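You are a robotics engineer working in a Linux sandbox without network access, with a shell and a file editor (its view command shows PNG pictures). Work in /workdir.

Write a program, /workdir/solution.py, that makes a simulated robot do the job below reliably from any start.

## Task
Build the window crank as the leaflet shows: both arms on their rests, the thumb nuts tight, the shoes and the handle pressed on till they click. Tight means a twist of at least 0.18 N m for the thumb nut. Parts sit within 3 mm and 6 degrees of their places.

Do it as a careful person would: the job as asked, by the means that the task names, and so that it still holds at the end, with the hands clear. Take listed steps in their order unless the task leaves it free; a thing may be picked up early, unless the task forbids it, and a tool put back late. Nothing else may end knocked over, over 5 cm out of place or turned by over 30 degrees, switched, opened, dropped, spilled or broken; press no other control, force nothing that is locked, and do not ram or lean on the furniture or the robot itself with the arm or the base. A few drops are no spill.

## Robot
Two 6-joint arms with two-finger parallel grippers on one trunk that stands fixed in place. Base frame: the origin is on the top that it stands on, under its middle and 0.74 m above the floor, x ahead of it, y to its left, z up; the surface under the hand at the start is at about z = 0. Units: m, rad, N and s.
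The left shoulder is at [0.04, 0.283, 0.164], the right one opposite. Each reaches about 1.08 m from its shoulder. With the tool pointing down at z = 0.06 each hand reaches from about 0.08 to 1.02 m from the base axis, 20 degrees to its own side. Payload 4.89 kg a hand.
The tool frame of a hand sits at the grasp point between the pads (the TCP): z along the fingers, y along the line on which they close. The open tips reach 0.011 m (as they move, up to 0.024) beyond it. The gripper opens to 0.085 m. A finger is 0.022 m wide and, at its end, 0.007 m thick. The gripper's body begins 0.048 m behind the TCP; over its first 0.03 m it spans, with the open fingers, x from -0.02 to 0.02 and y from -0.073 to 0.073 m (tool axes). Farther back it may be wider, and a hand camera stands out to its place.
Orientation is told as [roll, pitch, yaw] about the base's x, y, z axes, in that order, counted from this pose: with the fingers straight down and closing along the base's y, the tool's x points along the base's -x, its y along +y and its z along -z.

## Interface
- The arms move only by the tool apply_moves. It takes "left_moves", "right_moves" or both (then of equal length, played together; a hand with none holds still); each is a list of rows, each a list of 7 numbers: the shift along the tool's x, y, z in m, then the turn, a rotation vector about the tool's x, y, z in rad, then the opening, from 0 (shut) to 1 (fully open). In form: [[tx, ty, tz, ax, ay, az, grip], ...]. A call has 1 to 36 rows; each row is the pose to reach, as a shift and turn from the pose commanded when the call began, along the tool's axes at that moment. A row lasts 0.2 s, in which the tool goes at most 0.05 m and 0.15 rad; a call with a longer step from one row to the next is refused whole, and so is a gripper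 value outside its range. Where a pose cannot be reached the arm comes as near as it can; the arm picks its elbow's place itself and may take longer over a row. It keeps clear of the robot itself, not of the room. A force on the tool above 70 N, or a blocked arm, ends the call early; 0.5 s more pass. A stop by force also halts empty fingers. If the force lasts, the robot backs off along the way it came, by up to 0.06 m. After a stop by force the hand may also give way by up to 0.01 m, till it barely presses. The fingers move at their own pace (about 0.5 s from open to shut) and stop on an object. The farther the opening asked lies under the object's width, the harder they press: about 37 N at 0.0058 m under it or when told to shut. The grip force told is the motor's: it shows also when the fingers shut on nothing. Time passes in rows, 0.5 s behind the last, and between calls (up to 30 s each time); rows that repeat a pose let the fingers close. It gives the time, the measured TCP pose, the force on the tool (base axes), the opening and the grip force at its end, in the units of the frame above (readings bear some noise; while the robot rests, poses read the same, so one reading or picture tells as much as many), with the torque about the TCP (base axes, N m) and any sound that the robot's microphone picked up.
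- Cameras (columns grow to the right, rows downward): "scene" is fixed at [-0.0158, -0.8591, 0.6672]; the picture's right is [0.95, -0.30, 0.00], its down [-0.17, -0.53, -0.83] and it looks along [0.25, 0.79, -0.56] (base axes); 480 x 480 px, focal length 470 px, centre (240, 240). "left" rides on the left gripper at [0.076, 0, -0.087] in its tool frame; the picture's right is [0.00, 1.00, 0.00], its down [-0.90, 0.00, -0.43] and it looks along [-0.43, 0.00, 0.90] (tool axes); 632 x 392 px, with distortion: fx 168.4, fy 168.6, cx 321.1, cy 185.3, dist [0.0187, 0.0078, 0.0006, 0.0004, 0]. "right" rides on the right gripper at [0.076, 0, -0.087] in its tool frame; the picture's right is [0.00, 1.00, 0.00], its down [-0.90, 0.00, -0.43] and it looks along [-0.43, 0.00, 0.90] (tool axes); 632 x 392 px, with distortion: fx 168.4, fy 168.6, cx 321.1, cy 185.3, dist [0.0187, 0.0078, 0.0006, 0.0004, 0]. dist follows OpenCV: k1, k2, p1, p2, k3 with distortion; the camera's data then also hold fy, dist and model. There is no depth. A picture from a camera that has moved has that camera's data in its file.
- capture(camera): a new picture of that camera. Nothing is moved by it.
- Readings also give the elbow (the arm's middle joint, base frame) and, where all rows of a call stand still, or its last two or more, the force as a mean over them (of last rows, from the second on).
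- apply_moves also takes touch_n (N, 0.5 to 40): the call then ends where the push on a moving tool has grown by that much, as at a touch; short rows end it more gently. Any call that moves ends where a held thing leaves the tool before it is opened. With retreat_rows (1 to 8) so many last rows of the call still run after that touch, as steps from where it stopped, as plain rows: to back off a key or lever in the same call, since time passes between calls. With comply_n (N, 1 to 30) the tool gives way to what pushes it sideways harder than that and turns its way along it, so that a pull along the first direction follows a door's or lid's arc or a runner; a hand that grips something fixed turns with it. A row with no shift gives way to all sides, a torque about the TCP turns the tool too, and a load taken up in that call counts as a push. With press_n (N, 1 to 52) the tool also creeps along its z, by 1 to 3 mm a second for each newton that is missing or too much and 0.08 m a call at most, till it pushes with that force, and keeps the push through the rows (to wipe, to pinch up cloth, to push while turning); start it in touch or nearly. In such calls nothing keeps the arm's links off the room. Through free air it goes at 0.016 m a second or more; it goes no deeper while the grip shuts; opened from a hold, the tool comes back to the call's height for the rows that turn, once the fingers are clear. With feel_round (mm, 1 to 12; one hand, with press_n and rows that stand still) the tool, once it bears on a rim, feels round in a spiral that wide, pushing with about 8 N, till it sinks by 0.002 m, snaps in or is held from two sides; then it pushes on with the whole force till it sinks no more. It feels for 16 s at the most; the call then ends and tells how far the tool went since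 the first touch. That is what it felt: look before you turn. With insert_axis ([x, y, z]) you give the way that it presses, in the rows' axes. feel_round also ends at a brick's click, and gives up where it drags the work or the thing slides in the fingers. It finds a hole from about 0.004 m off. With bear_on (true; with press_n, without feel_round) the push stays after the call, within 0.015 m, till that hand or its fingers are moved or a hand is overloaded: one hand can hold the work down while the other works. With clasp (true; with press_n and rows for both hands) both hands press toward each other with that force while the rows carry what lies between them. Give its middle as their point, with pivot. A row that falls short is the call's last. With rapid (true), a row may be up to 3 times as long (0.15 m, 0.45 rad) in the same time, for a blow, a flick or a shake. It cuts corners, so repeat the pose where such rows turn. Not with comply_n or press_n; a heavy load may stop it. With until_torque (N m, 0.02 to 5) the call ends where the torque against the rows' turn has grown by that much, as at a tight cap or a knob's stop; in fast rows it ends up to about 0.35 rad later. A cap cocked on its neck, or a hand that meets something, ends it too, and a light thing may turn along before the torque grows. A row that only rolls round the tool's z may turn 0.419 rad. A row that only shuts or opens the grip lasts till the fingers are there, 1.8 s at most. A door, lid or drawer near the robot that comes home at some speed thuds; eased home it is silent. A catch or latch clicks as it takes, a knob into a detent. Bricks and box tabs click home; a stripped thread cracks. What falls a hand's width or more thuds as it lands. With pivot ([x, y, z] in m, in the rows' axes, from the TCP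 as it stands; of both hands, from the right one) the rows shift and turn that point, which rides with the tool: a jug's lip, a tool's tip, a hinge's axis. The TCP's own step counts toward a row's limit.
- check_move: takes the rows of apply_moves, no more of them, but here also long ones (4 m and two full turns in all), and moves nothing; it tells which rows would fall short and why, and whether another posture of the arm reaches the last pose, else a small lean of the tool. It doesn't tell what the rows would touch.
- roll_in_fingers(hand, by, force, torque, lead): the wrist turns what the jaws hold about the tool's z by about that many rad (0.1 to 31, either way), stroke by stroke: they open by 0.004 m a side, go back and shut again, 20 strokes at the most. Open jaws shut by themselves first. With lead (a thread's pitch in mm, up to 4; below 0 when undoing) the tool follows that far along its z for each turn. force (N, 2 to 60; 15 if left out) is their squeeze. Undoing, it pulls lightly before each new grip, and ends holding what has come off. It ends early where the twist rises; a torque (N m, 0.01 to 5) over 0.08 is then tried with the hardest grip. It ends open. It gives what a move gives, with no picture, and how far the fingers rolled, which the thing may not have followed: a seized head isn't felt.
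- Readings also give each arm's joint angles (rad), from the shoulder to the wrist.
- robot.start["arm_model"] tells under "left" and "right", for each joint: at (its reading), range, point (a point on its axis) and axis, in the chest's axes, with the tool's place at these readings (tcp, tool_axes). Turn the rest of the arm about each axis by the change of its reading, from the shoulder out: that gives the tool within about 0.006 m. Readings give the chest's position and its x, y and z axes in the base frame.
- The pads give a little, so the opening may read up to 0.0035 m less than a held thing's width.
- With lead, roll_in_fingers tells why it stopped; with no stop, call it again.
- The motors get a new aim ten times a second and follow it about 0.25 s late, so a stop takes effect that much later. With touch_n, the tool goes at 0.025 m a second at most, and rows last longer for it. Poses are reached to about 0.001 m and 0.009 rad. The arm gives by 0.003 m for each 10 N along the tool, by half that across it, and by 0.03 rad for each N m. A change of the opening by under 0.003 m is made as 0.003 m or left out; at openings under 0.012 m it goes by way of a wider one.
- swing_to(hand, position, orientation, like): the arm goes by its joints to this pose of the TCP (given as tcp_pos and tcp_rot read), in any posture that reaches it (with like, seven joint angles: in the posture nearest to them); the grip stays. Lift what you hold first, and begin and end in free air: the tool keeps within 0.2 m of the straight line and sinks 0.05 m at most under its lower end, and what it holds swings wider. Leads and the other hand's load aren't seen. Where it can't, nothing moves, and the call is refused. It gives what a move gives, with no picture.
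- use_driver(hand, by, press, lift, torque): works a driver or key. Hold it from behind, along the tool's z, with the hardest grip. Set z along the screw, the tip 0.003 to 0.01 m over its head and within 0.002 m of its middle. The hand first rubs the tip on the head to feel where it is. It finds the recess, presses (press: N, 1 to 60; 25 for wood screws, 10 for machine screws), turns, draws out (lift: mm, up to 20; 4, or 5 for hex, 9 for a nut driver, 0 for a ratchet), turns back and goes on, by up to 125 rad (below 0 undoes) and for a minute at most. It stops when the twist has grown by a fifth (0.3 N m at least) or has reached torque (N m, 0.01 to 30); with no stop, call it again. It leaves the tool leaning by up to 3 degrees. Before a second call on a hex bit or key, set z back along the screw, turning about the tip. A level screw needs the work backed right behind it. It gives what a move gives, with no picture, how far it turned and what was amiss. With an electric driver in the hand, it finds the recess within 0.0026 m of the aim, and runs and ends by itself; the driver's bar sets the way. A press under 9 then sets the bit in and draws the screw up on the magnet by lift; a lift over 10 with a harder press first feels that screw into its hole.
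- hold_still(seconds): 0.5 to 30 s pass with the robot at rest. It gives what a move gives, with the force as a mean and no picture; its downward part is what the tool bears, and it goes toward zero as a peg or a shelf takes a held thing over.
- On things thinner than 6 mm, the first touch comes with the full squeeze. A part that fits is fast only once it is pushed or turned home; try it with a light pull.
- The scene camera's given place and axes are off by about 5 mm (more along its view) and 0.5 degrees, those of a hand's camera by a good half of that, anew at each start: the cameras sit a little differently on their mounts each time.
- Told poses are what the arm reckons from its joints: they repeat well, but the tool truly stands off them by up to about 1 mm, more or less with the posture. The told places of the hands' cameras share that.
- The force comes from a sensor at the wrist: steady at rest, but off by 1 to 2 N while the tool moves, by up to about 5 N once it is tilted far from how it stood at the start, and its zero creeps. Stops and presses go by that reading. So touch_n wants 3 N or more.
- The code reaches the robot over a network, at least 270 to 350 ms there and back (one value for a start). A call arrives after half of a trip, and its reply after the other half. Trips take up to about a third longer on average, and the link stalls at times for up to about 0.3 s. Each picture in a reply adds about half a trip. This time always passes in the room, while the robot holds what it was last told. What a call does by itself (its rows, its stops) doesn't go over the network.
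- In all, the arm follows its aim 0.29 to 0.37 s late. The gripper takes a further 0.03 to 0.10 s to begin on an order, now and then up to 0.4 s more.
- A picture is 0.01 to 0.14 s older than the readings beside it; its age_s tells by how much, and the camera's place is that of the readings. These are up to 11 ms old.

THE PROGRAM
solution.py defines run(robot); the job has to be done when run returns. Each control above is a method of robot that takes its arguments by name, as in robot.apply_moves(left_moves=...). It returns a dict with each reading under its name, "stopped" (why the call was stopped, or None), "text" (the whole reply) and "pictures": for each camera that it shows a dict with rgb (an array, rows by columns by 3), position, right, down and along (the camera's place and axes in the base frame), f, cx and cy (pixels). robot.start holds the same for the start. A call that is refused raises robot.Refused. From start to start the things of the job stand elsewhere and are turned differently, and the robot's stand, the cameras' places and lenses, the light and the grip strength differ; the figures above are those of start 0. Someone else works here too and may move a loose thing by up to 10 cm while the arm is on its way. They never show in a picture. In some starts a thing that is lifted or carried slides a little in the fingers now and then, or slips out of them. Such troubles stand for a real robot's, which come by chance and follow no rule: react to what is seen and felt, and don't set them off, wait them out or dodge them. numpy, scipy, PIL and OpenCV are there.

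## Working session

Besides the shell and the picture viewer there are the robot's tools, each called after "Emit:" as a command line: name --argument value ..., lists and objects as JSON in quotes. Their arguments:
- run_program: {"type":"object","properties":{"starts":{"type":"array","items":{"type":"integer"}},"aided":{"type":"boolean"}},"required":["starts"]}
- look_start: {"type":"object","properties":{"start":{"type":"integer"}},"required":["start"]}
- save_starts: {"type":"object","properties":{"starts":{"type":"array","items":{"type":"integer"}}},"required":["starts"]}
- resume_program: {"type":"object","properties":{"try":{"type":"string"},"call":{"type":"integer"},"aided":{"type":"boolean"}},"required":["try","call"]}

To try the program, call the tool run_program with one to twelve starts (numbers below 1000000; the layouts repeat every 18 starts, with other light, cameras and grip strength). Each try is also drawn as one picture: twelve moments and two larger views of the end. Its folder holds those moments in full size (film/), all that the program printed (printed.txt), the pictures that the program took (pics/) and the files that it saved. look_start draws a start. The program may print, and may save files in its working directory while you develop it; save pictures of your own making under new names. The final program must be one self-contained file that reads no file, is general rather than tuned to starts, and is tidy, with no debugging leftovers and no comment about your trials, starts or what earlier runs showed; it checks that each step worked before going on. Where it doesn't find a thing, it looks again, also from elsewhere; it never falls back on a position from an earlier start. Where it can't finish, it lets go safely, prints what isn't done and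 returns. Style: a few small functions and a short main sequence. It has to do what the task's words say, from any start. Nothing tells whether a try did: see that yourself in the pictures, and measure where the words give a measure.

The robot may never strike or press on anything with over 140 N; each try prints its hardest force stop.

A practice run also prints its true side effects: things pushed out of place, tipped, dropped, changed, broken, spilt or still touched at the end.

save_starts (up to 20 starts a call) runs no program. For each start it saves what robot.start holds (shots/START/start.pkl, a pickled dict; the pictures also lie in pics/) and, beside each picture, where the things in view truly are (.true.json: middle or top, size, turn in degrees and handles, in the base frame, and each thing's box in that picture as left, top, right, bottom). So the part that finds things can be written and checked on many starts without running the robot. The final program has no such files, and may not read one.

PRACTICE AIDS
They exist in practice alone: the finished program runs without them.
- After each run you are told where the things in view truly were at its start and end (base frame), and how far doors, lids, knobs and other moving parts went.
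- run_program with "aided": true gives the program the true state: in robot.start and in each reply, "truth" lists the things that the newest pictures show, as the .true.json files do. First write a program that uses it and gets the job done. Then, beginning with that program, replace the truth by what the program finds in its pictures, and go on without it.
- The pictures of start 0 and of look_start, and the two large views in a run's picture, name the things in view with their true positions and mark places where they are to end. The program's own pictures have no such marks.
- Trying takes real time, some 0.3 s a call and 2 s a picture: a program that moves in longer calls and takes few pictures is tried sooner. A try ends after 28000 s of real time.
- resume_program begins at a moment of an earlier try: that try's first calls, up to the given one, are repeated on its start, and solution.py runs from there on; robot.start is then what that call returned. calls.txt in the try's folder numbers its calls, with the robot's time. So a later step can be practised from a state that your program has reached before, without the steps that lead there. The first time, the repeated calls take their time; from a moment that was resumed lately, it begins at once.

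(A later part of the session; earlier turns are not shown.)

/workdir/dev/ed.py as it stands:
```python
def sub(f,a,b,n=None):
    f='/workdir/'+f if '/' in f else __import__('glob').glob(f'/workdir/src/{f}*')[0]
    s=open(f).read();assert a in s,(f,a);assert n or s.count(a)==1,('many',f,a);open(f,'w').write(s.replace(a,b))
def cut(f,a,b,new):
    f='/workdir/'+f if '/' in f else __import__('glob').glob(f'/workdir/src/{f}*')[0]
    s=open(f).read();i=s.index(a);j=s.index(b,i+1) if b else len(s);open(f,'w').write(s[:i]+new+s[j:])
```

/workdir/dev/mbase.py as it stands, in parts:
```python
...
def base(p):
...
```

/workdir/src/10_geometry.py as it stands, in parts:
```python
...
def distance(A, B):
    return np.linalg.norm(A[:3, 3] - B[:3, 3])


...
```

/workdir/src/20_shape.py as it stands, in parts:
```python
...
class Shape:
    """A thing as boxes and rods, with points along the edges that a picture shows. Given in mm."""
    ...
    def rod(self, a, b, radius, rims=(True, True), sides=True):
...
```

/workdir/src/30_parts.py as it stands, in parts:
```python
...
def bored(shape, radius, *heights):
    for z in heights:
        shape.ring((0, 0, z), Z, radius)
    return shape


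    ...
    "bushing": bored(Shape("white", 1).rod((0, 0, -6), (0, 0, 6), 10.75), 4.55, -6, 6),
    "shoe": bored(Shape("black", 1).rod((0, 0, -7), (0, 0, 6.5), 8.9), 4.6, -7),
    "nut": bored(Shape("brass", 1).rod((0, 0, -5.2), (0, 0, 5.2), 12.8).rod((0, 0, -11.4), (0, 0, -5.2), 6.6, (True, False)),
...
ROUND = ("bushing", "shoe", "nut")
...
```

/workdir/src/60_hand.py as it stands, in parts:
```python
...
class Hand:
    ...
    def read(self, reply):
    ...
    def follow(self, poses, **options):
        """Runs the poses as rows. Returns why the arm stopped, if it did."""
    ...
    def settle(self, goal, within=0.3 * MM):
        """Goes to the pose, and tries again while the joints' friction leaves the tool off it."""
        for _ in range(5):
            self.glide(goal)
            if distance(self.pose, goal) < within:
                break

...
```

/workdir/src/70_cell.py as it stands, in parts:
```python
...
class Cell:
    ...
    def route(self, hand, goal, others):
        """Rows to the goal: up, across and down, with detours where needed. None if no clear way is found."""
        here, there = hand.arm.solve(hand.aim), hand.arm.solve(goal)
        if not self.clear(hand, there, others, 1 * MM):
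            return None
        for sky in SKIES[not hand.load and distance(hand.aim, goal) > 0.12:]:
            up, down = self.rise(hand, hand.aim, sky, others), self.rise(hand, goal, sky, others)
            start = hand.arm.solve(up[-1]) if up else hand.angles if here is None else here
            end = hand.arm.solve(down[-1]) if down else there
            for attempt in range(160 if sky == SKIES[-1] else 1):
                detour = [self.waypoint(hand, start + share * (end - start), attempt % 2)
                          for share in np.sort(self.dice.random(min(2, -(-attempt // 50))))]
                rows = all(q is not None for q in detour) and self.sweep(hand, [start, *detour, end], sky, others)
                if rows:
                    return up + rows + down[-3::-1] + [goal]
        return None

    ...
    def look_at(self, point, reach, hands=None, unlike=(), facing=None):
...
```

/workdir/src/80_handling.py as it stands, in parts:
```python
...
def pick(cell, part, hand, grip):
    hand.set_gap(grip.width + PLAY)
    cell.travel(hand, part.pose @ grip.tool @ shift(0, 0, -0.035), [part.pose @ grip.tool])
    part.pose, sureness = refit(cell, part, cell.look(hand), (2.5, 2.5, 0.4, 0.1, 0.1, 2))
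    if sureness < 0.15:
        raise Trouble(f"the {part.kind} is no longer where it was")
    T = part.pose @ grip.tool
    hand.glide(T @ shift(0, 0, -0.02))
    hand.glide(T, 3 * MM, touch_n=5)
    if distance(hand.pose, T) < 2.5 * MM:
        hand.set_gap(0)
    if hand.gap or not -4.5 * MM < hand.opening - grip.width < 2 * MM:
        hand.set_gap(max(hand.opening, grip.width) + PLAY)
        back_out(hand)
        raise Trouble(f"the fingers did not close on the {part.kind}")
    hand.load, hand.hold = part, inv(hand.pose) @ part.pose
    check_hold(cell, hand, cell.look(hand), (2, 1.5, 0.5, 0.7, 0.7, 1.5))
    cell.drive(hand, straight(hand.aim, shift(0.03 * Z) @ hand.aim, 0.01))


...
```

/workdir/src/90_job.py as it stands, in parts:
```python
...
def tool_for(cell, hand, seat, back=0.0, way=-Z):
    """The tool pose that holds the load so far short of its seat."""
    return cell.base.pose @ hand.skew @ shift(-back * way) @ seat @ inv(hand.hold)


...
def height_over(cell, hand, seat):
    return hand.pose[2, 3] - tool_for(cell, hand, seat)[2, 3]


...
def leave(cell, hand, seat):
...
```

```bash
cd /workdir && cat src/90* && cat dev/ed.py && cat dev/show.py && ls runs && ls runs/011_start2 && cat dev/tplan.py
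```

```text
# ---------------------------------------------------------------- building

STUDS = (-31.5 * MM, 31.5 * MM)


def check_base(cell, view):
    skew = view.hand.skew
    T, sureness = refit(cell, cell.base, view, (1.5, 1.5, 0.3, 0.03, 0.03, 0.3), cell.base.pose @ skew)
    if sureness < 0.2:
        raise Trouble("the base is no longer where it was")
    cell.move_base(T @ inv(skew))


def check_seat(cell, part, view, leeway):
    """Notes how a built-in part really sits. Returns how well the view bears that out."""
    base = cell.base.pose @ view.hand.skew
    T, sureness = refit(cell, part, view, leeway, base @ part.seat, base[:3, :3])
    part.seat = inv(base) @ T
    cell.move_base(cell.base.pose)
    return sureness


def tool_for(cell, hand, seat, back=0.0, way=-Z):
    """The tool pose that holds the load so far short of its seat."""
    return cell.base.pose @ hand.skew @ shift(-back * way) @ seat @ inv(hand.hold)


def bring(cell, kind, seats, entry, drop=0.0):
    """Fetches a part and holds it a little short of where it first meets the work, entry above one of its seats."""
    hand, _, goal = fetch(cell, kind, [(0, cell.base.pose @ shift(drop * Z) @ seat) for seat in seats])
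    seat = shift(-drop * Z) @ inv(cell.base.pose) @ goal
    cell.travel(hand, tool_for(cell, hand, seat, entry + 0.008), [tool_for(cell, hand, seat, drop)])
    view = cell.look(hand)
    check_base(cell, view)
    check_hold(cell, hand, view, (0.7, 0.5, 1.5, *((0.3, 0.5, 0.3) if kind in ROUND else (1, 3, 1))))
    return hand, seat, view


def height_over(cell, hand, seat):
    return hand.pose[2, 3] - tool_for(cell, hand, seat)[2, 3]


def enter(cell, hand, seat, entry, depth=0.004):
    """Starts the load on its stud or pin, and feels for the hole if it stands on the rim."""
    hand.settle(tool_for(cell, hand, seat, entry + 0.002))
    hand.glide(tool_for(cell, hand, seat, entry - depth), 1 * MM, touch_n=5)
    if height_over(cell, hand, seat) > entry - 0.002:
        hand.follow([hand.aim] * 2, press_n=8, feel_round=4)


def leave(cell, hand, seat):
    part = hand.load
    hand.let_go()
    part.seat = seat
    cell.move_base(cell.base.pose)
    back_out(hand, 0.045)
    return part


def spun(seat):
    return [seat @ turn(spin * DEG * Z) for spin in SPINS]


def set_in(cell, kind, seats, entry, drop=0.0):
    hand, seat, _ = bring(cell, kind, seats, entry, drop)
    enter(cell, hand, seat, entry)
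    hand.glide(shift((drop - 0.001 - height_over(cell, hand, seat)) * Z) @ hand.aim, 2 * MM, touch_n=8)
    if height_over(cell, hand, seat) > drop + 0.0035:
        raise Trouble(f"the {kind} does not go down to its seat")
    leave(cell, hand, seat)
    cell.look(hand)


def screw_nut(cell, x):
    hand, seat, _ = bring(cell, "nut", spun(shift(x, 0, 0.1115)), 0.0126)
    enter(cell, hand, seat, 0.0126, 0.006)
    for _ in range(6):
        hand.read(hand.robot.roll_in_fingers(hand=hand.side, by=31, force=20, torque=0.25, lead=1.5))
        hand.aim = hand.pose
        print(height_over(cell, hand, seat))
        if "twist" in hand.reply["text"]:
            break
    leave(cell, hand, seat)
    cell.look(hand)


def press_shoe(cell, x):
    arm = min(cell.all("arm"), key=lambda arm: abs(arm.seat[0, 3] - x))
    pin = shift(0.1265, 0, 0.0115)
    hand, seat, view = bring(cell, "shoe", spun(arm.seat @ pin), 0.01)
    check_seat(cell, arm, view, (0.4, 0.4, 0.3, 0.05, 0.05, 1.5))
    seat[:3, 3] = (arm.seat @ pin)[:3, 3]
    hand.settle(tool_for(cell, hand, seat, 0.012))
    for h in np.arange(11, -6, -1.5):
        hand.follow([tool_for(cell, hand, seat, h * MM)] * 3)
        print(f"{h} {height_over(cell, hand, seat)*1e3:.1f}", hand.force, hand.reply["text"].split("\n")[-1][:80])
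        if hand.force[2] > 35: break
    leave(cell, hand, seat)
    cell.look(hand)


STEPS = [
    ("the worm", lambda cell: set_in(cell, "worm", [shift(0, 0, 0.08)], 0.016)),
    *(("a bushing", lambda cell, x=x: set_in(cell, "bushing", spun(shift(x, 0, 0.0715)), 0.0472, 0.012)) for x in STUDS),
    *(("an arm", lambda cell, x=x: set_in(cell, "arm", [shift(x, 0, 0.0777) @ turn(np.pi * (x < 0) * Z)], 0.035)) for x in STUDS),
    ("the cover", lambda cell: set_in(cell, "cover", [shift(0, 0, 0.082) @ turn(a * Z) for a in (0, np.pi)], 0.0307)),
    *(("a nut", lambda cell, x=x: screw_nut(cell, x)) for x in STUDS),
    *(("a shoe", lambda cell, x=x: press_shoe(cell, x)) for x in STUDS),
]


def free_hands(cell):
    """Backs both hands away from the work, and lays down what they still hold."""
    for hand in cell.hands:
        with contextlib.suppress(Trouble):
            if hand.load:
                cell.drive(hand, straight(hand.aim, shift(0.045 * Z) @ hand.aim, 0.01))
                lay_aside(cell, hand)


def attempt(cell, step, tries=6):
    for left in reversed(range(tries)):
        try:
            return step(cell)
        except Trouble as trouble:
            print(f"Trouble: {trouble}")
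            free_hands(cell)
            if not left:
                raise
def sub(f,a,b,n=None):
    f='/workdir/'+f if '/' in f else __import__('glob').glob(f'/workdir/src/{f}*')[0]
    s=open(f).read();assert a in s,(f,a);assert n or s.count(a)==1,('many',f,a);open(f,'w').write(s.replace(a,b))
def cut(f,a,b,new):
    f='/workdir/'+f if '/' in f else __import__('glob').glob(f'/workdir/src/{f}*')[0]
    s=open(f).read();i=s.index(a);j=s.index(b,i+1) if b else len(s);open(f,'w').write(s[:i]+new+s[j:])
# show.py RUN call[:zoomwidth] ... ; draws the fits of these pictures
exec(open('/workdir/dev/core.py').read())
def load(run):
    run=glob.glob(f'/workdir/runs/{run}*')[0];L={}
    fs=sorted([f for f in glob.glob(run+'/pics/*.png') if '/000_' not in f],key=lambda f:int(f.split('/')[-1].split('_')[0]))
    E=pickle.load(open(run+'/log.pkl','rb'))
    if len(fs)!=len(E): print('pictures',len(fs),'entries',len(E))
    for e,f in zip(E[::-1],fs[::-1]):
        e['file']=f;L[e['call']]=e
    return L
def view_of(e):
    f=e['file']
    pic=dict(e['pic'],rgb=cv2.imread(f)[...,::-1].copy())
    return View(pic,types.SimpleNamespace(mount=e['mount'],opening=e['opening'],table_hue=e['hue'],side=e['side']),e['balls'].astype(float))
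def things_of(e): return [Thing(k,T) for k,T in e['things']]
if __name__=='__main__':
    L=load(sys.argv[1]);ims=[]
    for a in sys.argv[2:]:
        c,*o=a.split(':');e=L[int(c)];v=view_of(e);items=[(SHAPES[k],T) for k,T in e['fits']]
        if 'n' in o: items=[]
        if 'all' in o: items=[(SHAPES[k],T) for k,T in e['things'] if k!='foot']
        w=[int(x) for x in o if x.isdigit()]
        if w:
            P=carry(e['fits'][-1][1],middle_of(e['fits'][-1][0])) if e['fits'] and 't' not in o else carry(v.tool,[0,0,.04])
            im=draw(v,items,P,w[0],w[0]*392/632,632/w[0]);im=cv2.resize(im,(632,392))
        else:
            P=carry(v.camera,[-.03,.06,1]);im=draw(v,items,P,632,392,1)
        cv2.putText(im,a,(4,14),0,.5,(255,255,0));ims.append(im)
    save('/tmp/a.png',grid(ims,2 if len(ims)<5 else 3))
002_start1
003_start0
004_start0
005_start0
006_start0
007_start18
007_start19
007_start20
007_start21
007_start22
007_start23
007_start24
007_start25
007_start26
008_start27
008_start28
008_start29
008_start30
008_start31
008_start32
008_start33
008_start34
008_start35
009_start2
010_start2
011_start2
012_start2
013_start2
calls.txt
ck5.pkl
ck6.pkl
ck7.pkl
film
film.png
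log.pkl
pics
printed.txt
solution.py
exec(open('/workdir/dev/core.py').read())
def world(k):
    w=pickle.load(open(f'/workdir/dev/world{k}.pkl','rb'));cell=Cell(types.SimpleNamespace(start=w['start']));cell.things=[]
    for kind,n,T in w['things']:
        t=Thing(kind,T);t.shape=SHAPES[n];cell.things.append(t)
    if k==12:
        p=min(cell.all('nut'),key=lambda p:-p.pose[1,3]);p.pose=shift(.441,-.172,.0128)@turn(-np.pi/2*X)
    cell.base=cell.all('base')[0];cell.clutter_top,cell.clutter_gaps=.145,w['gaps'].astype(float);return cell
lean=lambda T:angle_between(T[:3,2],-Z)/DEG
def seq():
    yield 'worm',[shift(0,0,.08)],0
    for x in STUDS: yield 'bushing',spun(shift(x,0,.071)),.012
    for x in STUDS: yield 'arm',[shift(x, 0, 0.077) @ turn(np.pi * (x < 0) * Z)],0
    yield 'cover',[shift(0, 0, 0.081) @ turn(a * Z) for a in (0, np.pi)],0
    for x in STUDS: yield 'nut',spun(shift(x,0,.1104)),0
    for x in (-.158,.158): yield 'shoe',spun(shift(x,0,.088)),0
if __name__=='__main__':
  for k in map(int,sys.argv[1:]):
    cell=world(k);o=[];t0=time.time()
    for kind,seats,drop in seq():
        goals=[(0,cell.base.pose@shift(drop*Z)@s) for s in seats];near=goals[0][1][:3,3]
        if not loose(cell,kind): o.append('none');continue
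        part=min(loose(cell,kind),key=lambda p:np.linalg.norm(p.middle-near));txt=kind[0];t=time.time()
        for _ in range(4):
            if kind=='bushing' and part.pose[2,2]<0: part.pose=part.pose@turn(np.pi*X)
            way=stands_ready(cell,part) and plan(cell,part,building_grips(kind),goals)
            if way: txt+=f"{way.hand.side[0].upper()}{way.grip.cost:.1f}";break
            way=plan(cell,part,turning_grips(kind),free_spots(cell,part))
            if not way: txt+='***FAIL';break
            txt+=f"[{way.hand.side[0]}{angle_between(part.pose[:3,2],Z)/DEG:.0f}:{lean(part.pose@way.grip.tool):.0f}/{lean(way.goal@way.grip.tool):.0f}:{angle_between(way.goal[:3,2],Z)/DEG:.0f}]"
            part.pose=way.goal.copy()
            if abs(part.pose[2,2])>.7: part.pose=frame(part.pose[:3,3],Z*np.sign(part.pose[2,2]),part.pose[:3,0])
            part.pose[2,3]-=lowest(part.shape,part.pose)
        part.seat=seats[0];cell.move_base(cell.base.pose);o.append(txt+(f'({time.time()-t:.0f}s)' if time.time()-t>3 else ''))
    print(k,*o)
```

```bash
cd /workdir && python3 - <<'E'
exec(open('dev/ed.py').read())
sub('70','SKIES[not hand.load and distance(hand.aim, goal) > 0.12:]','SKIES[int(not hand.load and distance(hand.aim, goal) > 0.12):]')
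E
./mk /workdir/runs/011_start2/ck7.pkl
```

```text
RESUME='/workdir/runs/011_start2/ck7.pkl'
STOP=99
```

Emit:
resume_program --try "011_start2" --call 241

```text
start 2: the program ran to its end; ended at 738 s after 16 calls; force stops 0; side effects: none; picture: runs/014_start2/film.png
truly, at the start (base frame, m): crank operator base middle [0.36, -0.048, 0.056], turned -89.0 degrees; bushing middle [0.265, 0.358, 0.015], turned 108.0 degrees; gear arm middle [0.373, 0.32, 0.028], turned 180.0 degrees; bushing middle [0.189, 0.38, 0.006], turned 99.0 degrees; gear arm middle [0.373, 0.23, 0.028], turned 180.0 degrees; worm shaft middle [0.405, -0.285, 0.025], turned -90.0 degrees; gear cover middle [0.343, -0.44, 0.014], turned 11.0 degrees; slide shoe middle [0.23, 0.306, 0.016], turned -2.0 degrees; thumb nut middle [0.462, -0.232, 0.009], turned -142.0 degrees; slide shoe middle [0.215, 0.193, 0.016], turned 22.0 degrees; thumb nut middle [0.4, -0.345, 0.018], turned 29.0 degrees; crank handle middle [0.219, -0.336, 0.019], turned -21.0 degrees; leaflet middle [0.59, -0.03, 0.133], turned -90.0 degrees; gear parts board middle [0.33, 0.275, 0.011], turned -90.0 degrees; worm parts board middle [0.33, -0.335, 0.013], turned -90.0 degrees
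truly, at the end (base frame, m): crank operator base middle [0.36, -0.048, 0.056], turned -89.0 degrees; gear arm middle [0.362, -0.136, 0.085], turned -89.0 degrees; gear arm middle [0.358, 0.039, 0.085], turned 92.0 degrees; worm shaft middle [0.345, -0.048, 0.08], turned -89.0 degrees; gear cover middle [0.361, -0.048, 0.092], turned 91.0 degrees; slide shoe middle [0.23, 0.306, 0.016], turned -2.0 degrees; thumb nut middle [0.479, -0.158, 0.015], turned 40.0 degrees; slide shoe middle [0.215, 0.193, 0.016], turned 22.0 degrees; thumb nut middle [0.359, -0.017, 0.109], turned 99.0 degrees; crank handle middle [0.219, -0.335, 0.019], turned -21.0 degrees; worm parts board middle [0.33, -0.335, 0.013], turned -90.0 degrees; leaflet middle [0.59, -0.03, 0.133], turned -90.0 degrees
== step 7 at call 241
a nut
 #244 notice 1s sho[214 188] sho[224 308] han[ 218 -336] nut[ 462 -230]
 #248 inspect nut True [ 461.2 -232.2   11.6] tilt0 3s
  plan nut 1s right cost1.1 lean0/0 goal[ 250.  -167.7   11.9] tilt0
  #251 refit nut d[ 0.2  0.1 -0. ] r[-0. -0. -0.] s0.63
  #255 refit nut held d[-0.5  0.2  0.5] r[ 0.1 -0.4 -0. ] s0.56
  #256 picked o25.6
  #257 apply r {} p[ 339.  -181.8  157. ] f[-0.6 -0.5 -1.5] o0.0 stopped in row 10 (right hand): the held thing left the tool
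Trouble: the nut slipped out of the fingers
Trouble: no hand can look at [ 0.3 -0.2  0. ]
Trouble: no hand can look at [ 0.3 -0.2  0. ]
Trouble: no hand can look at [ 0.3 -0.2  0. ]
Trouble: no hand can look at [ 0.3 -0.2  0. ]
Trouble: no hand can look at [ 0.3 -0.2  0. ]
^^^^^^^^^^^^^^^^^^^^^^
  File "solution.py", line 1366, in bring
    hand, _, goal = fetch(cell, kind, [(0, cell.base.pose @ shift(drop * Z) @ seat) for seat in seats])
                    ~~~~~^^^^^^^^^^^^^^^^^^^^^^^^^^^^^^^^^^^^^^^^^^^^^^^^^^^^^^^^^^^^^^^^^^^^^^^^^^^^^^
  File "solution.py", line 1321, in fetch
    part = locate(cell, kind, near)
  File "solution.py", line 1143, in locate
    if inspect(cell, part):
       ~~~~~~~^^^^^^^^^^^^
  File "solution.py", line 1487, in g
    t=time.process_time();r=f(*a,**k);after(r,time.process_time()-t,*a,**k);return r
                            ~^^^^^^^^
  File "solution.py", line 1117, in inspect
    view = cell.look_at(part.middle, 0.125 + min(part.shape.size, 0.07), hands, views)
  File "solution.py", line 974, in look_at
    raise NoWay(f"no hand can look at {np.round(point, 3)}")
<run_path>.NoWay: no hand can look at [ 0.3 -0.2  0. ]

cpu 19 calls 257
```

```bash
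cd /workdir && python3 - <<'E'
exec(open('dev/ed.py').read())
sub('75','''        view = cell.look_at(part.middle, 0.125 + min(part.shape.size, 0.07), hands, views)
''','''        try:
            view = cell.look_at(part.middle, 0.125 + min(part.shape.size, 0.07), hands, views)
        except NoWay:
            break
''')
E
./mk /workdir/runs/011_start2/ck7.pkl
```

```text
RESUME='/workdir/runs/011_start2/ck7.pkl'
STOP=99
```

Emit:
resume_program --try "011_start2" --call 241

```text
start 2: the program ran to its end; ended at 988 s after 63 calls; force stops 0; side effects: crank shoe1 is still touched; picture: runs/015_start2/film.png
truly, at the start (base frame, m): crank operator base middle [0.36, -0.048, 0.056], turned -89.0 degrees; bushing middle [0.265, 0.358, 0.015], turned 108.0 degrees; gear arm middle [0.373, 0.32, 0.028], turned 180.0 degrees; bushing middle [0.189, 0.38, 0.006], turned 99.0 degrees; gear arm middle [0.373, 0.23, 0.028], turned 180.0 degrees; worm shaft middle [0.405, -0.285, 0.025], turned -90.0 degrees; gear cover middle [0.343, -0.44, 0.014], turned 11.0 degrees; slide shoe middle [0.23, 0.306, 0.016], turned -2.0 degrees; thumb nut middle [0.462, -0.232, 0.009], turned -142.0 degrees; slide shoe middle [0.215, 0.193, 0.016], turned 22.0 degrees; thumb nut middle [0.4, -0.345, 0.018], turned 29.0 degrees; crank handle middle [0.219, -0.336, 0.019], turned -21.0 degrees; leaflet middle [0.59, -0.03, 0.133], turned -90.0 degrees; gear parts board middle [0.33, 0.275, 0.011], turned -90.0 degrees; worm parts board middle [0.33, -0.335, 0.013], turned -90.0 degrees
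truly, at the end (base frame, m): crank operator base middle [0.36, -0.049, 0.056], turned -89.0 degrees; gear arm middle [0.362, -0.136, 0.085], turned -89.0 degrees; gear arm middle [0.358, 0.039, 0.085], turned 91.0 degrees; worm shaft middle [0.345, -0.048, 0.08], turned -89.0 degrees; gear cover middle [0.361, -0.049, 0.092], turned 91.0 degrees; slide shoe middle [0.23, 0.306, 0.016], turned -2.0 degrees; thumb nut middle [0.361, -0.08, 0.109], turned -117.0 degrees; slide shoe middle [0.354, 0.109, 0.107], turned 9.0 degrees; thumb nut middle [0.359, -0.017, 0.109], turned 99.0 degrees; crank handle middle [0.219, -0.335, 0.019], turned -21.0 degrees; gear parts board middle [0.33, 0.275, 0.011], turned -90.0 degrees; leaflet middle [0.59, -0.03, 0.133], turned -90.0 degrees
.2] r[ 0.2 -0.4  0. ] s0.59
  #256 picked o25.6
 #265 inspect nut True [ 249.1 -168.6   11.6] tilt0 3s
  plan nut 0s right cost0.7 lean0/0 goal[361.5 -79.1 111.5] tilt0
  #268 refit nut d[-0.6 -0.   0.1] r[ 0. -0.  0.] s0.58
  #272 refit nut held d[-1.2  0.4  0.8] r[-0.2  0.2  0. ] s0.56
  #273 picked o25.6
  #275 refit base d[-0.5  0.5  0.2] r[-0. -0.  0.] s0.52
  #275 refit nut held d[-0.7  0.   1.2] r[ 0.   0.1 -0. ] s0.54
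  #281 apply r {'touch_n': 5} p[360.1 -80.3 139.7] f[-0.8 -0.1 -0.3] o25.6 stopped in row 9 (right hand): touch
  #282 roll_ r {'hand': 'right', 'by': 31, 'force': 20, 'torque': 0.25, 'lead': 1.5} p[360.1 -80.5 135.5] f[-1.1 -0.4  0. ] o38.3 fingers rolled: 18.326 | strokes: 7
0.0023190989462837375
  #283 roll_ r {'hand': 'right', 'by': 31, 'force': 20, 'torque': 0.25, 'lead': 1.5} p[360.4 -80.1 131.9] f[-1.9 -0.3 -1.3] o38.3 fingers rolled: 15.708 | strokes: 6
-0.0012809010537162824
  #284 roll_ r {'hand': 'right', 'by': 31, 'force': 20, 'torque': 0.25, 'lead': 1.5} p[360.2 -80.2 130.9] f[-1.7 -0.1 -1.3] o38.3 fingers rolled: 3.91 | strokes: 4 | stopped: the twist at the wrist rose to the torque asked for
-0.0022809010537162833
== step 8 at call 287
a shoe
 #294 inspect shoe True [215.3 192.6  16.5] tilt0 2s
  plan shoe 0s right cost0.7 lean0/0 goal[355.8 110.9  88.5] tilt0
  #297 refit shoe d[ 0.1  0.5 -0.4] r[-0. -0.  0.] s0.66
  #301 refit shoe held d[-0.7  0.8  0.8] r[0.2 0.6 0. ] s0.43
  #302 picked o17.6
  #304 refit base d[ 0.8 -1.3  0.4] r[ 0.  -0.  -0.4] s0.52
  #304 refit shoe held d[-1.  -0.3  1.5] r[ 0.  -0.1 -0. ] s0.34
le "solution.py", line 1463, in attempt
    return step(cell)
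  File "solution.py", line 1447, in <lambda>
    *(("a shoe", lambda cell, x=x: press_shoe(cell, x)) for x in STUDS),
                                   ~~~~~~~~~~^^^^^^^^^
  File "solution.py", line 1430, in press_shoe
    check_seat(cell, arm, view, (0.4, 0.4, 0.3, 0.05, 0.05, 1.5))
    ~~~~~~~~~~^^^^^^^^^^^^^^^^^^^^^^^^^^^^^^^^^^^^^^^^^^^^^^^^^^^
  File "solution.py", line 1356, in check_seat
    T, sureness = refit(cell, part, view, leeway, base @ part.seat, base[:3, :3])
                  ~~~~~^^^^^^^^^^^^^^^^^^^^^^^^^^^^^^^^^^^^^^^^^^^^^^^^^^^^^^^^^^
  File "solution.py", line 1490, in g
    t=time.process_time();r=f(*a,**k);after(r,time.process_time()-t,*a,**k);return r
                                      ~~~~~^^^^^^^^^^^^^^^^^^^^^^^^^^^^^^^^
TypeError: _refit() takes from 6 to 7 positional arguments but 8 were given

cpu 15 calls 304
```

```bash
cd /workdir && python3 - <<'E'
exec(open('dev/ed.py').read())
sub('90','base @ part.seat, base[:3, :3])','base @ part.seat, axes=base[:3, :3])')
E
./mk /workdir/runs/015_start2/ck8.pkl
```

```text
RESUME='/workdir/runs/015_start2/ck8.pkl'
STOP=99
```

Emit:
resume_program --try "015_start2" --call 287

```text
start 2: the program ran to its end; ended at 1099 s after 71 calls; force stops 0; side effects: none; picture: runs/016_start2/film.png
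truly, at the start (base frame, m): crank operator base middle [0.36, -0.048, 0.056], turned -89.0 degrees; bushing middle [0.265, 0.358, 0.015], turned 108.0 degrees; gear arm middle [0.373, 0.32, 0.028], turned 180.0 degrees; bushing middle [0.189, 0.38, 0.006], turned 99.0 degrees; gear arm middle [0.373, 0.23, 0.028], turned 180.0 degrees; worm shaft middle [0.405, -0.285, 0.025], turned -90.0 degrees; gear cover middle [0.343, -0.44, 0.014], turned 11.0 degrees; slide shoe middle [0.23, 0.306, 0.016], turned -2.0 degrees; thumb nut middle [0.462, -0.232, 0.009], turned -142.0 degrees; slide shoe middle [0.215, 0.193, 0.016], turned 22.0 degrees; thumb nut middle [0.4, -0.345, 0.018], turned 29.0 degrees; crank handle middle [0.219, -0.336, 0.019], turned -21.0 degrees; leaflet middle [0.59, -0.03, 0.133], turned -90.0 degrees; gear parts board middle [0.33, 0.275, 0.011], turned -90.0 degrees; worm parts board middle [0.33, -0.335, 0.013], turned -90.0 degrees
truly, at the end (base frame, m): crank operator base middle [0.36, -0.049, 0.056], turned -89.0 degrees; gear arm middle [0.363, -0.137, 0.085], turned -88.0 degrees; gear arm middle [0.358, 0.04, 0.085], turned 91.0 degrees; worm shaft middle [0.345, -0.048, 0.08], turned -89.0 degrees; gear cover middle [0.361, -0.049, 0.092], turned 91.0 degrees; slide shoe middle [0.354, -0.209, 0.092], turned -75.0 degrees; thumb nut middle [0.361, -0.08, 0.109], turned -117.0 degrees; slide shoe middle [0.357, 0.109, 0.089], turned 20.0 degrees; thumb nut middle [0.359, -0.017, 0.109], turned 99.0 degrees; crank handle middle [0.219, -0.335, 0.019], turned -21.0 degrees; worm parts board middle [0.33, -0.335, 0.013], turned -90.0 degrees; leaflet middle [0.59, -0.03, 0.133], turned -90.0 degrees
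, 0.0, 1.0]]
6.5 7.9 [-1.2 -0.6  5.4] chest axes: [[1.0, 0.0, 0.0001], [0.0, 1.0, 0.0], [-0.0001, 0.0, 1.0]]
5.0 7.5 [-1.  -2.7  7.9] chest axes: [[1.0, 0.0, 0.0001], [0.0, 1.0, 0.0], [-0.0001, 0.0, 1.0]]
3.5 7.3 [-2.3 -2.1 13. ] chest axes: [[1.0, 0.0, 0.0001], [0.0, 1.0, 0.0], [-0.0001, 0.0, 1.0]]
2.0 -2.3 [-0.5 -5.   4.8] heard: snap
0.5 -1.5 [ 0.6 -6.4 -1.1] chest axes: [[1.0, 0.0, 0.0], [0.0, 1.0, 0.0], [0.0, 0.0, 1.0]]
-1.0 -2.3 [-0.5 -7.1 -0.1] chest axes: [[1.0, 0.0, 0.0], [0.0, 1.0, 0.0], [0.0, 0.0, 1.0]]
-2.5 -2.3 [-0.2 -9.   1.8] chest axes: [[1.0, 0.0, 0.0], [0.0, 1.0, 0.0], [0.0, 0.0, 1.0]]
-4.0 -2.3 [-0.8 -8.3  4.4] chest axes: [[1.0, 0.0, 0.0], [0.0, 1.0, 0.0], [0.0, 0.0, 1.0]]
-5.5 -2.4 [-2.8 -7.2 12. ] chest axes: [[1.0, 0.0, 0.0001], [0.0, 1.0, 0.0001], [-0.0001, -0.0001, 1.0]]
== step 9 at call 325
a shoe
 #331 inspect shoe True [230.6 305.6  16.6] tilt0 2s
  plan shoe 0s right cost0.7 lean0/0 goal[ 363.  -206.3   88.8] tilt0
  #334 refit shoe d[-0.2  0.5 -0.4] r[ 0. -0. -0.] s0.73
  #338 refit shoe held d[-0.8 -0.9  0.7] r[-0.6  0.7 -0. ] s0.33
  #339 picked o17.6
  #341 refit base d[-1.1  1.5 -0. ] r[-0.  -0.   0.4] s0.42
  #341 refit shoe held d[-1.3  1.2  2.5] r[ 0.  -0.2  0. ] s0.43
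  #341 refit arm held d[-0.2  0.4  0.2] r[-0.  -0.   0.1] s0.44
11.0 10.8 [-1.3 -0.6 -1.4] chest axes: [[1.0, 0.0, 0.0], [0.0, 1.0, 0.0], [0.0, 0.0, 1.0]]
9.5 10.3 [-0.9 -0.8 -1.1] chest axes: [[1.0, 0.0, 0.0], [0.0, 1.0, 0.0], [0.0, 0.0, 1.0]]
8.0 7.8 [-0.7 -0.6 -1.5] chest axes: [[1.0, 0.0, 0.0], [0.0, 1.0, 0.0], [0.0, 0.0, 1.0]]
6.5 6.5 [-0.6 -0.6 -1. ] chest axes: [[1.0, 0.0, 0.0], [0.0, 1.0, 0.0], [0.0, 0.0, 1.0]]
5.0 6.5 [-1.6 -0.5  1.6] chest axes: [[1.0, 0.0, 0.0], [0.0, 1.0, 0.0], [0.0, 0.0, 1.0]]
3.5 6.4 [-1.1 -2.5  6.9] chest axes: [[1.0, 0.0, 0.0001], [0.0, 1.0, 0.0], [-0.0001, 0.0, 1.0]]
2.0 6.3 [-3.2 -3.7 14.3] chest axes: [[1.0, 0.0, 0.0002], [0.0, 1.0, -0.0001], [-0.0002, 0.0001, 1.0]]
0.5 -0.8 [-3.7  0.3 12.3] chest axes: [[1.0, 0.0, 0.0002], [0.0, 1.0, -0.0001], [-0.0002, 0.0001, 1.0]]
-1.0 -0.9 [-5.3  2.4 15.1] chest axes: [[1.0, 0.0, 0.0002], [0.0, 1.0, -0.0001], [-0.0002, 0.0001, 1.0]]
-2.5 -1.8 [-4.1  0.8 15.5] chest axes: [[1.0, 0.0, 0.0002], [0.0, 1.0, -0.0001], [-0.0002, 0.0001, 1.0]]
-4.0 -3.6 [-5.4  3.8 16.5] chest axes: [[1.0, 0.0, 0.0002], [0.0, 1.0, -0.0001], [-0.0002, 0.0001, 1.0]]
-5.5 -4.5 [-7.   1.9 18.9] chest axes: [[1.0, 0.0, 0.0002], [0.0, 1.0, -0.0001], [-0.0002, 0.0001, 1.0]]
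== step 10 at call 358
cpu 6 calls 358
```

```bash
cd /workdir && head -30 runs/016_start2/printed.txt | cut -c1-110; ./py dev/show.py 016 304:200 325:200:n:t 341:200 358:200:n:t; cp /tmp/a.png /tmp/b.png;  ./py dev/show.py 016 301:160 304:120:t 338:160 341:120:t
```

```text
== step 8 at call 287
a shoe
 #293 inspect shoe True [215.2 192.4  16.7] tilt0 2s
  plan shoe 1s left cost0.7 lean0/0 goal[355.8 110.9  88.5] tilt0
  #298 refit shoe d[-0.2  1.5 -0.3] r[-0. -0. -0.] s0.70
  #302 refit shoe held d[-0.3  0.6  0.8] r[-0.1 -0.6 -0. ] s0.46
  #303 picked o17.6
  #305 refit base d[-0.3 -1.3 -0. ] r[ 0.   0.  -0.4] s0.51
  #305 refit shoe held d[-1.   0.3  1.4] r[ 0.  -0.4  0. ] s0.52
  #305 refit arm held d[-0.1 -0.1 -0. ] r[ 0.  -0.  -0.7] s0.65
11.0 11.7 [-0.7 -1.1 -0.2] chest axes: [[1.0, 0.0, 0.0], [0.0, 1.0, 0.0], [0.0, 0.0, 1.0]]
9.5 9.9 [-0.8 -0.6  0.6] chest axes: [[1.0, 0.0, 0.0], [0.0, 1.0, 0.0], [0.0, 0.0, 1.0]]
8.0 8.3 [-1.  -0.4  1.9] chest axes: [[1.0, 0.0, 0.0], [0.0, 1.0, 0.0], [0.0, 0.0, 1.0]]
6.5 7.9 [-1.2 -0.6  5.4] chest axes: [[1.0, 0.0, 0.0001], [0.0, 1.0, 0.0], [-0.0001, 0.0, 1.0]]
5.0 7.5 [-1.  -2.7  7.9] chest axes: [[1.0, 0.0, 0.0001], [0.0, 1.0, 0.0], [-0.0001, 0.0, 1.0]]
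3.5 7.3 [-2.3 -2.1 13. ] chest axes: [[1.0, 0.0, 0.0001], [0.0, 1.0, 0.0], [-0.0001, 0.0, 1.0]]
2.0 -2.3 [-0.5 -5.   4.8] heard: snap
0.5 -1.5 [ 0.6 -6.4 -1.1] chest axes: [[1.0, 0.0, 0.0], [0.0, 1.0, 0.0], [0.0, 0.0, 1.0]]
-1.0 -2.3 [-0.5 -7.1 -0.1] chest axes: [[1.0, 0.0, 0.0], [0.0, 1.0, 0.0], [0.0, 0.0, 1.0]]
-2.5 -2.3 [-0.2 -9.   1.8] chest axes: [[1.0, 0.0, 0.0], [0.0, 1.0, 0.0], [0.0, 0.0, 1.0]]
-4.0 -2.3 [-0.8 -8.3  4.4] chest axes: [[1.0, 0.0, 0.0], [0.0, 1.0, 0.0], [0.0, 0.0, 1.0]]
-5.5 -2.4 [-2.8 -7.2 12. ] chest axes: [[1.0, 0.0, 0.0001], [0.0, 1.0, 0.0001], [-0.0001, -0.0001, 1.0]]
== step 9 at call 325
a shoe
 #331 inspect shoe True [230.6 305.6  16.6] tilt0 2s
  plan shoe 0s right cost0.7 lean0/0 goal[ 363.  -206.3   88.8] tilt0
  #334 refit shoe d[-0.2  0.5 -0.4] r[ 0. -0. -0.] s0.73
  #338 refit shoe held d[-0.8 -0.9  0.7] r[-0.6  0.7 -0. ] s0.33
  #339 picked o17.6
  #341 refit base d[-1.1  1.5 -0. ] r[-0.  -0.   0.4] s0.42
pictures 13 entries 12
pictures 13 entries 12Traceback (most recent call last):
  File "/workdir/dev/show.py", line 19, in <module>
    c,*o=a.split(':');e=L[int(c)];v=view_of(e);items=[(SHAPES[k],T) for k,T in e['fits']]
                        ~^^^^^^^^
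KeyError: 304
Traceback (most recent call last):
  File "/workdir/dev/show.py", line 19, in <module>
    c,*o=a.split(':');e=L[int(c)];v=view_of(e);items=[(SHAPES[k],T) for k,T in e['fits']]
                        ~^^^^^^^^
KeyError: 301
```

View /tmp/b.png

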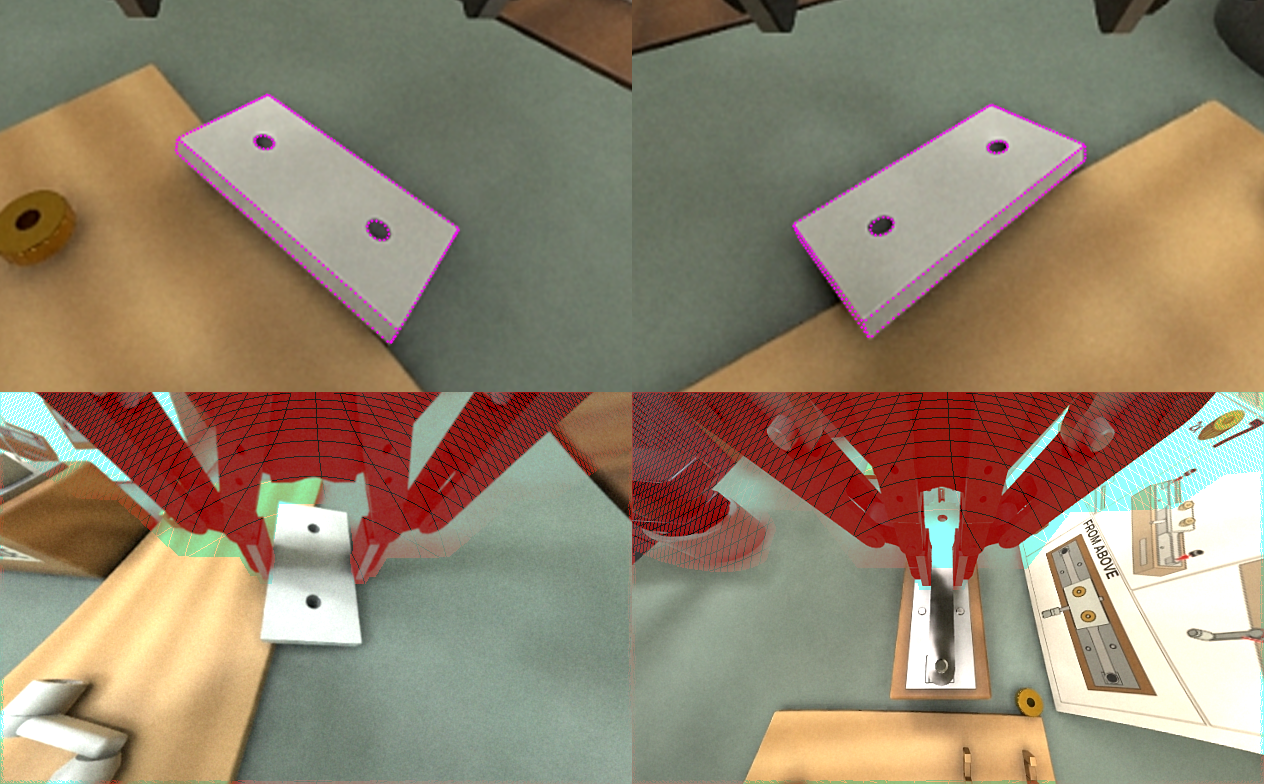

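View /workdir/runs/016_start2/film.png

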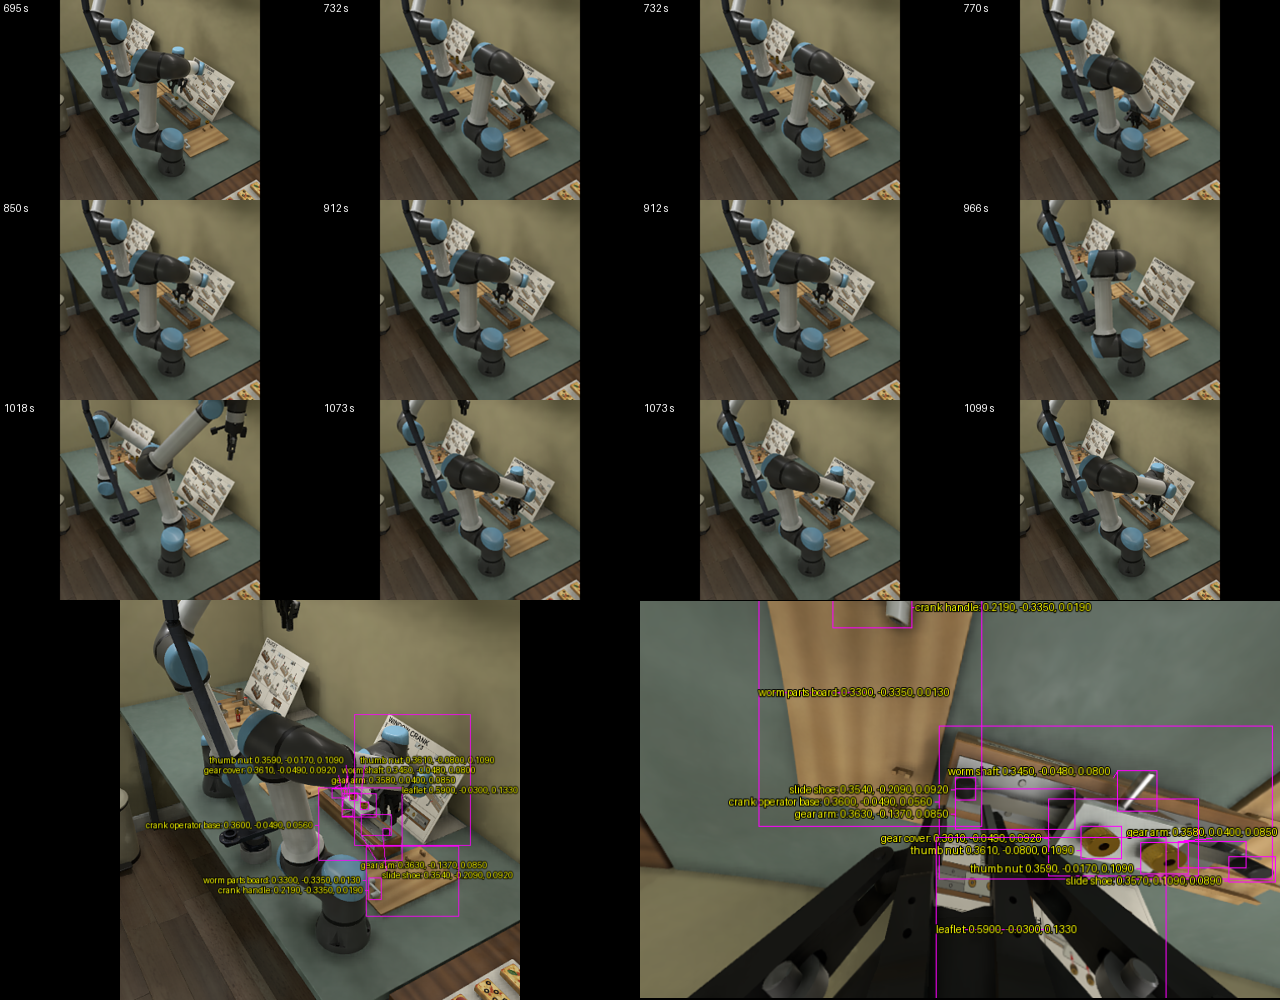

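```bash
cd /workdir && ./py dev/show.py 016 302:100 305:120:t 305:120:t:n 338:100 341:120:t 341:120:t:n
```

```text
pictures 13 entries 12
```

View /tmp/a.png

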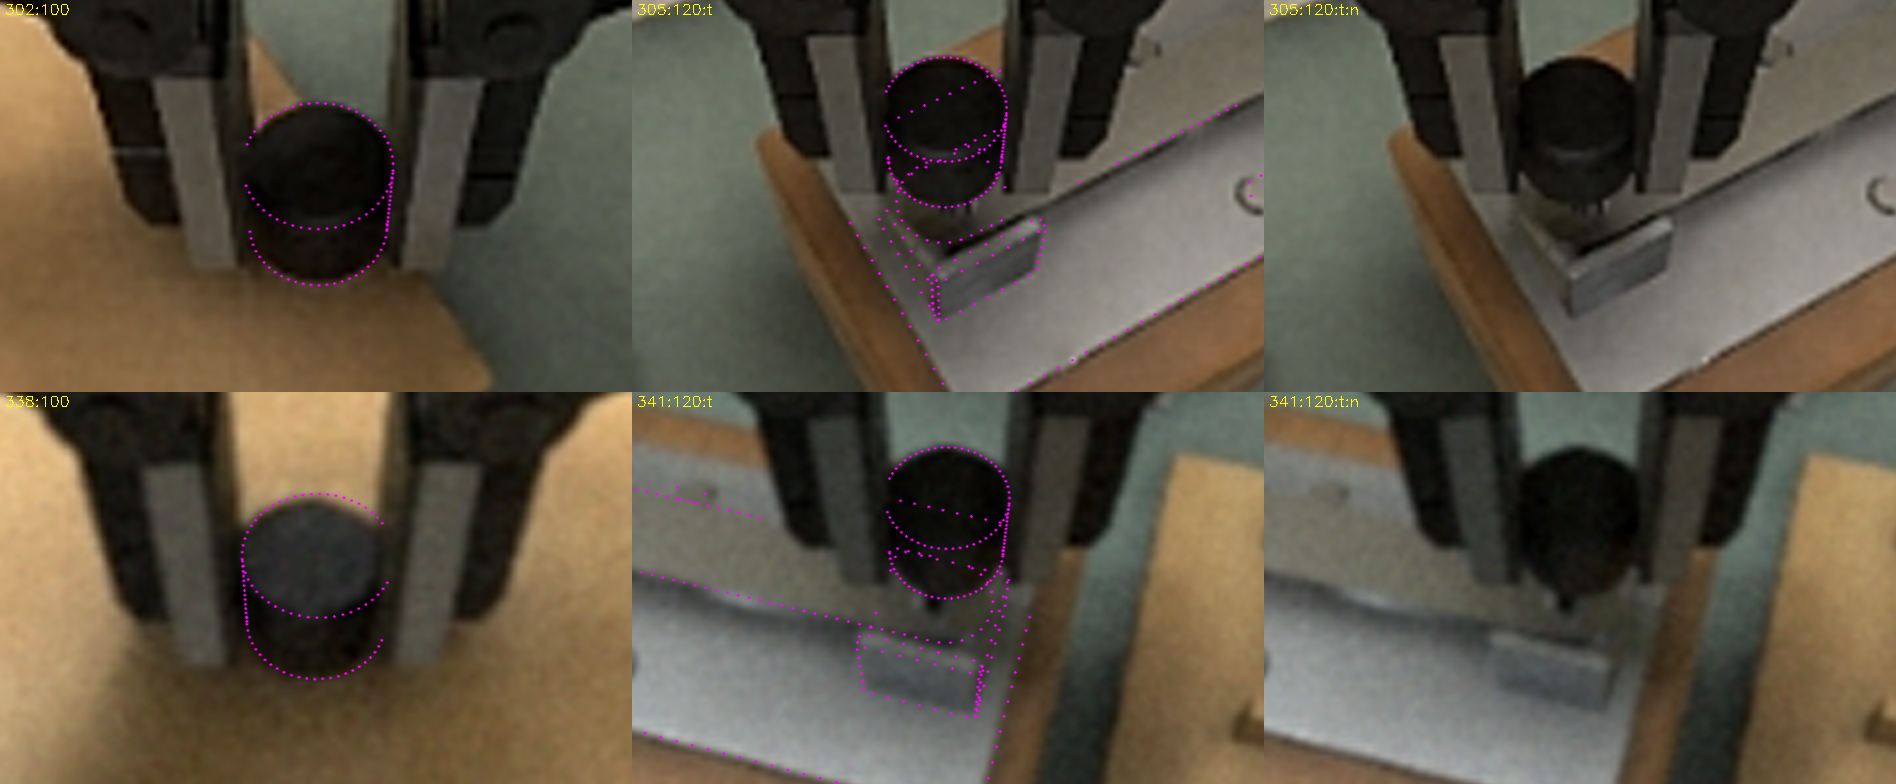

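```bash
cd /workdir && python3 - <<'E'
exec(open('dev/ed.py').read())
sub('30','''bored(Shape("black", 1).rod((0, 0, -7), (0, 0, 6.5), 8.9), 4.6, -7),''','''bored(Shape("black", 1).rod((0, 0, -7), (0, 0, 5.5), 8.8, (True, False)).rod((0, 0, 5.5), (0, 0, 6.5), 8.1, (False, True), False),
                  4.6, -7),''')
sub('80','(2, 1.5, 0.5, 0.7, 0.7, 1.5)','(2, 1.5, 0.1, 0.4, 0.4, 1.5)')
sub('90','(0.7, 0.5, 1.5, *((0.3, 0.5, 0.3) if kind in ROUND else (1, 3, 1)))','(0.1, 0.3, 2, 0.2, 0.2, 0.2) if kind in ROUND else (0.7, 0.5, 1.5, 1, 3, 1)')
cut('90','    hand.settle(tool_for(cell, hand, seat, 0.012))','    leave(cell, hand, seat)','''    hand.settle(tool_for(cell, hand, seat, 0.0115))
    hand.follow([hand.aim] * 2, press_n=25, feel_round=4)
    print(height_over(cell, hand, seat), [k for k in hand.reply if not k.startswith(("left", "right"))])
''')
E
./mk /workdir/runs/015_start2/ck8.pkl
```

```text
RESUME='/workdir/runs/015_start2/ck8.pkl'
STOP=99
```

Emit:
resume_program --try "015_start2" --call 287

```text
start 2: the program ran to its end; ended at 1067 s after 52 calls; force stops 0; side effects: none; picture: runs/017_start2/film.png
truly, at the start (base frame, m): crank operator base middle [0.36, -0.048, 0.056], turned -89.0 degrees; bushing middle [0.265, 0.358, 0.015], turned 108.0 degrees; gear arm middle [0.373, 0.32, 0.028], turned 180.0 degrees; bushing middle [0.189, 0.38, 0.006], turned 99.0 degrees; gear arm middle [0.373, 0.23, 0.028], turned 180.0 degrees; worm shaft middle [0.405, -0.285, 0.025], turned -90.0 degrees; gear cover middle [0.343, -0.44, 0.014], turned 11.0 degrees; slide shoe middle [0.23, 0.306, 0.016], turned -2.0 degrees; thumb nut middle [0.462, -0.232, 0.009], turned -142.0 degrees; slide shoe middle [0.215, 0.193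, 0.016], turned 22.0 degrees; thumb nut middle [0.4, -0.345, 0.018], turned 29.0 degrees; crank handle middle [0.219, -0.336, 0.019], turned -21.0 degrees; leaflet middle [0.59, -0.03, 0.133], turned -90.0 degrees; gear parts board middle [0.33, 0.275, 0.011], turned -90.0 degrees; worm parts board middle [0.33, -0.335, 0.013], turned -90.0 degrees
truly, at the end (base frame, m): crank operator base middle [0.36, -0.049, 0.056], turned -89.0 degrees; gear arm middle [0.362, -0.137, 0.085], turned -89.0 degrees; gear arm middle [0.359, 0.039, 0.085], turned 90.0 degrees; worm shaft middle [0.345, -0.048, 0.08], turned -89.0 degrees; gear cover middle [0.361, -0.049, 0.092], turned 91.0 degrees; slide shoe middle [0.364, -0.206, 0.09], turned -65.0 degrees; thumb nut middle [0.361, -0.08, 0.109], turned -117.0 degrees; slide shoe middle [0.359, 0.108, 0.089], turned 20.0 degrees; thumb nut middle [0.359, -0.017, 0.109], turned 99.0 degrees; crank handle middle [0.219, -0.335, 0.019], turned -21.0 degrees; worm parts board middle [0.33, -0.335, 0.013], turned -90.0 degrees; leaflet middle [0.59, -0.03, 0.133], turned -90.0 degrees
== step 8 at call 287
a shoe
 #293 inspect shoe True [215.1 192.6  17.4] tilt0 2s
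  plan shoe 0s left cost0.7 lean0/0 goal[355.8 110.9  88.5] tilt0
  #298 refit shoe d[-0.2  1.4  0.2] r[0. 0. 0.] s0.67
  #302 refit shoe held d[0.3 1.1 0. ] r[-0.1  0.1  0. ] s0.48
  #303 picked o17.6
  #305 refit base d[-0.4 -1.2 -0. ] r[ 0.   0.  -0.4] s0.51
  #305 refit shoe held d[-0.   0.4 -0.2] r[-0.  0.  0.] s0.49
  #305 refit arm held d[0.1 0.3 0.1] r[-0.  -0.  -0.3] s0.70
  #311 apply l {'press_n': 25, 'feel_round': 4} p[358.8 107.9 108.7] f[-1.2 -0.4  1.7] o17.6 the left tool went since the first touch: [0.0019, -0.0002, -0.0115] | heard: snap | stopped in row 2 (left hand): it sank and bears again, or is held from two sides
-0.00042653014398372213 ['stopped', 'text', 'clock', 'the left tool went since the first touch', 'chest position', 'chest axes', 'heard', 'stopped in row 2 (left hand)', 'pictures']
== step 9 at call 314
a shoe
 #320 inspect shoe True [230.6 305.8  17.1] tilt0 2s
  plan shoe 0s right cost0.7 lean0/0 goal[ 362.9 -206.3   88.8] tilt0
  #323 refit shoe d[-0.1 -0.1  0.1] r[ 0. -0.  0.] s0.76
  #327 refit shoe held d[0.2 0.  0. ] r[-0.2 -0.1  0. ] s0.48
  #328 picked o17.6
  #330 refit base d[-0.9  1.6  0.1] r[-0.  -0.   0.4] s0.45
  #330 refit shoe held d[-0.   0.2  0. ] r[-0. -0.  0.] s0.37
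  #330 refit arm held d[-0.2  0.4  0.3] r[-0.  -0.  -0.1] s0.46
  #336 apply r {'press_n': 25, 'feel_round': 4} p[ 364.9 -205.3  108.9] f[-2.  -0.5  2. ] o17.6 the right tool went since the first touch: [0.0003, -0.0001, -0.0096] | stopped in row 2 (right hand): it sank and bears again, or is held from two sides
-0.0005930209651177909 ['stopped', 'text', 'clock', 'the right tool went since the first touch', 'chest position', 'chest axes', 'stopped in row 2 (right hand)', 'pictures']
== step 10 at call 339
cpu 5 calls 339
```

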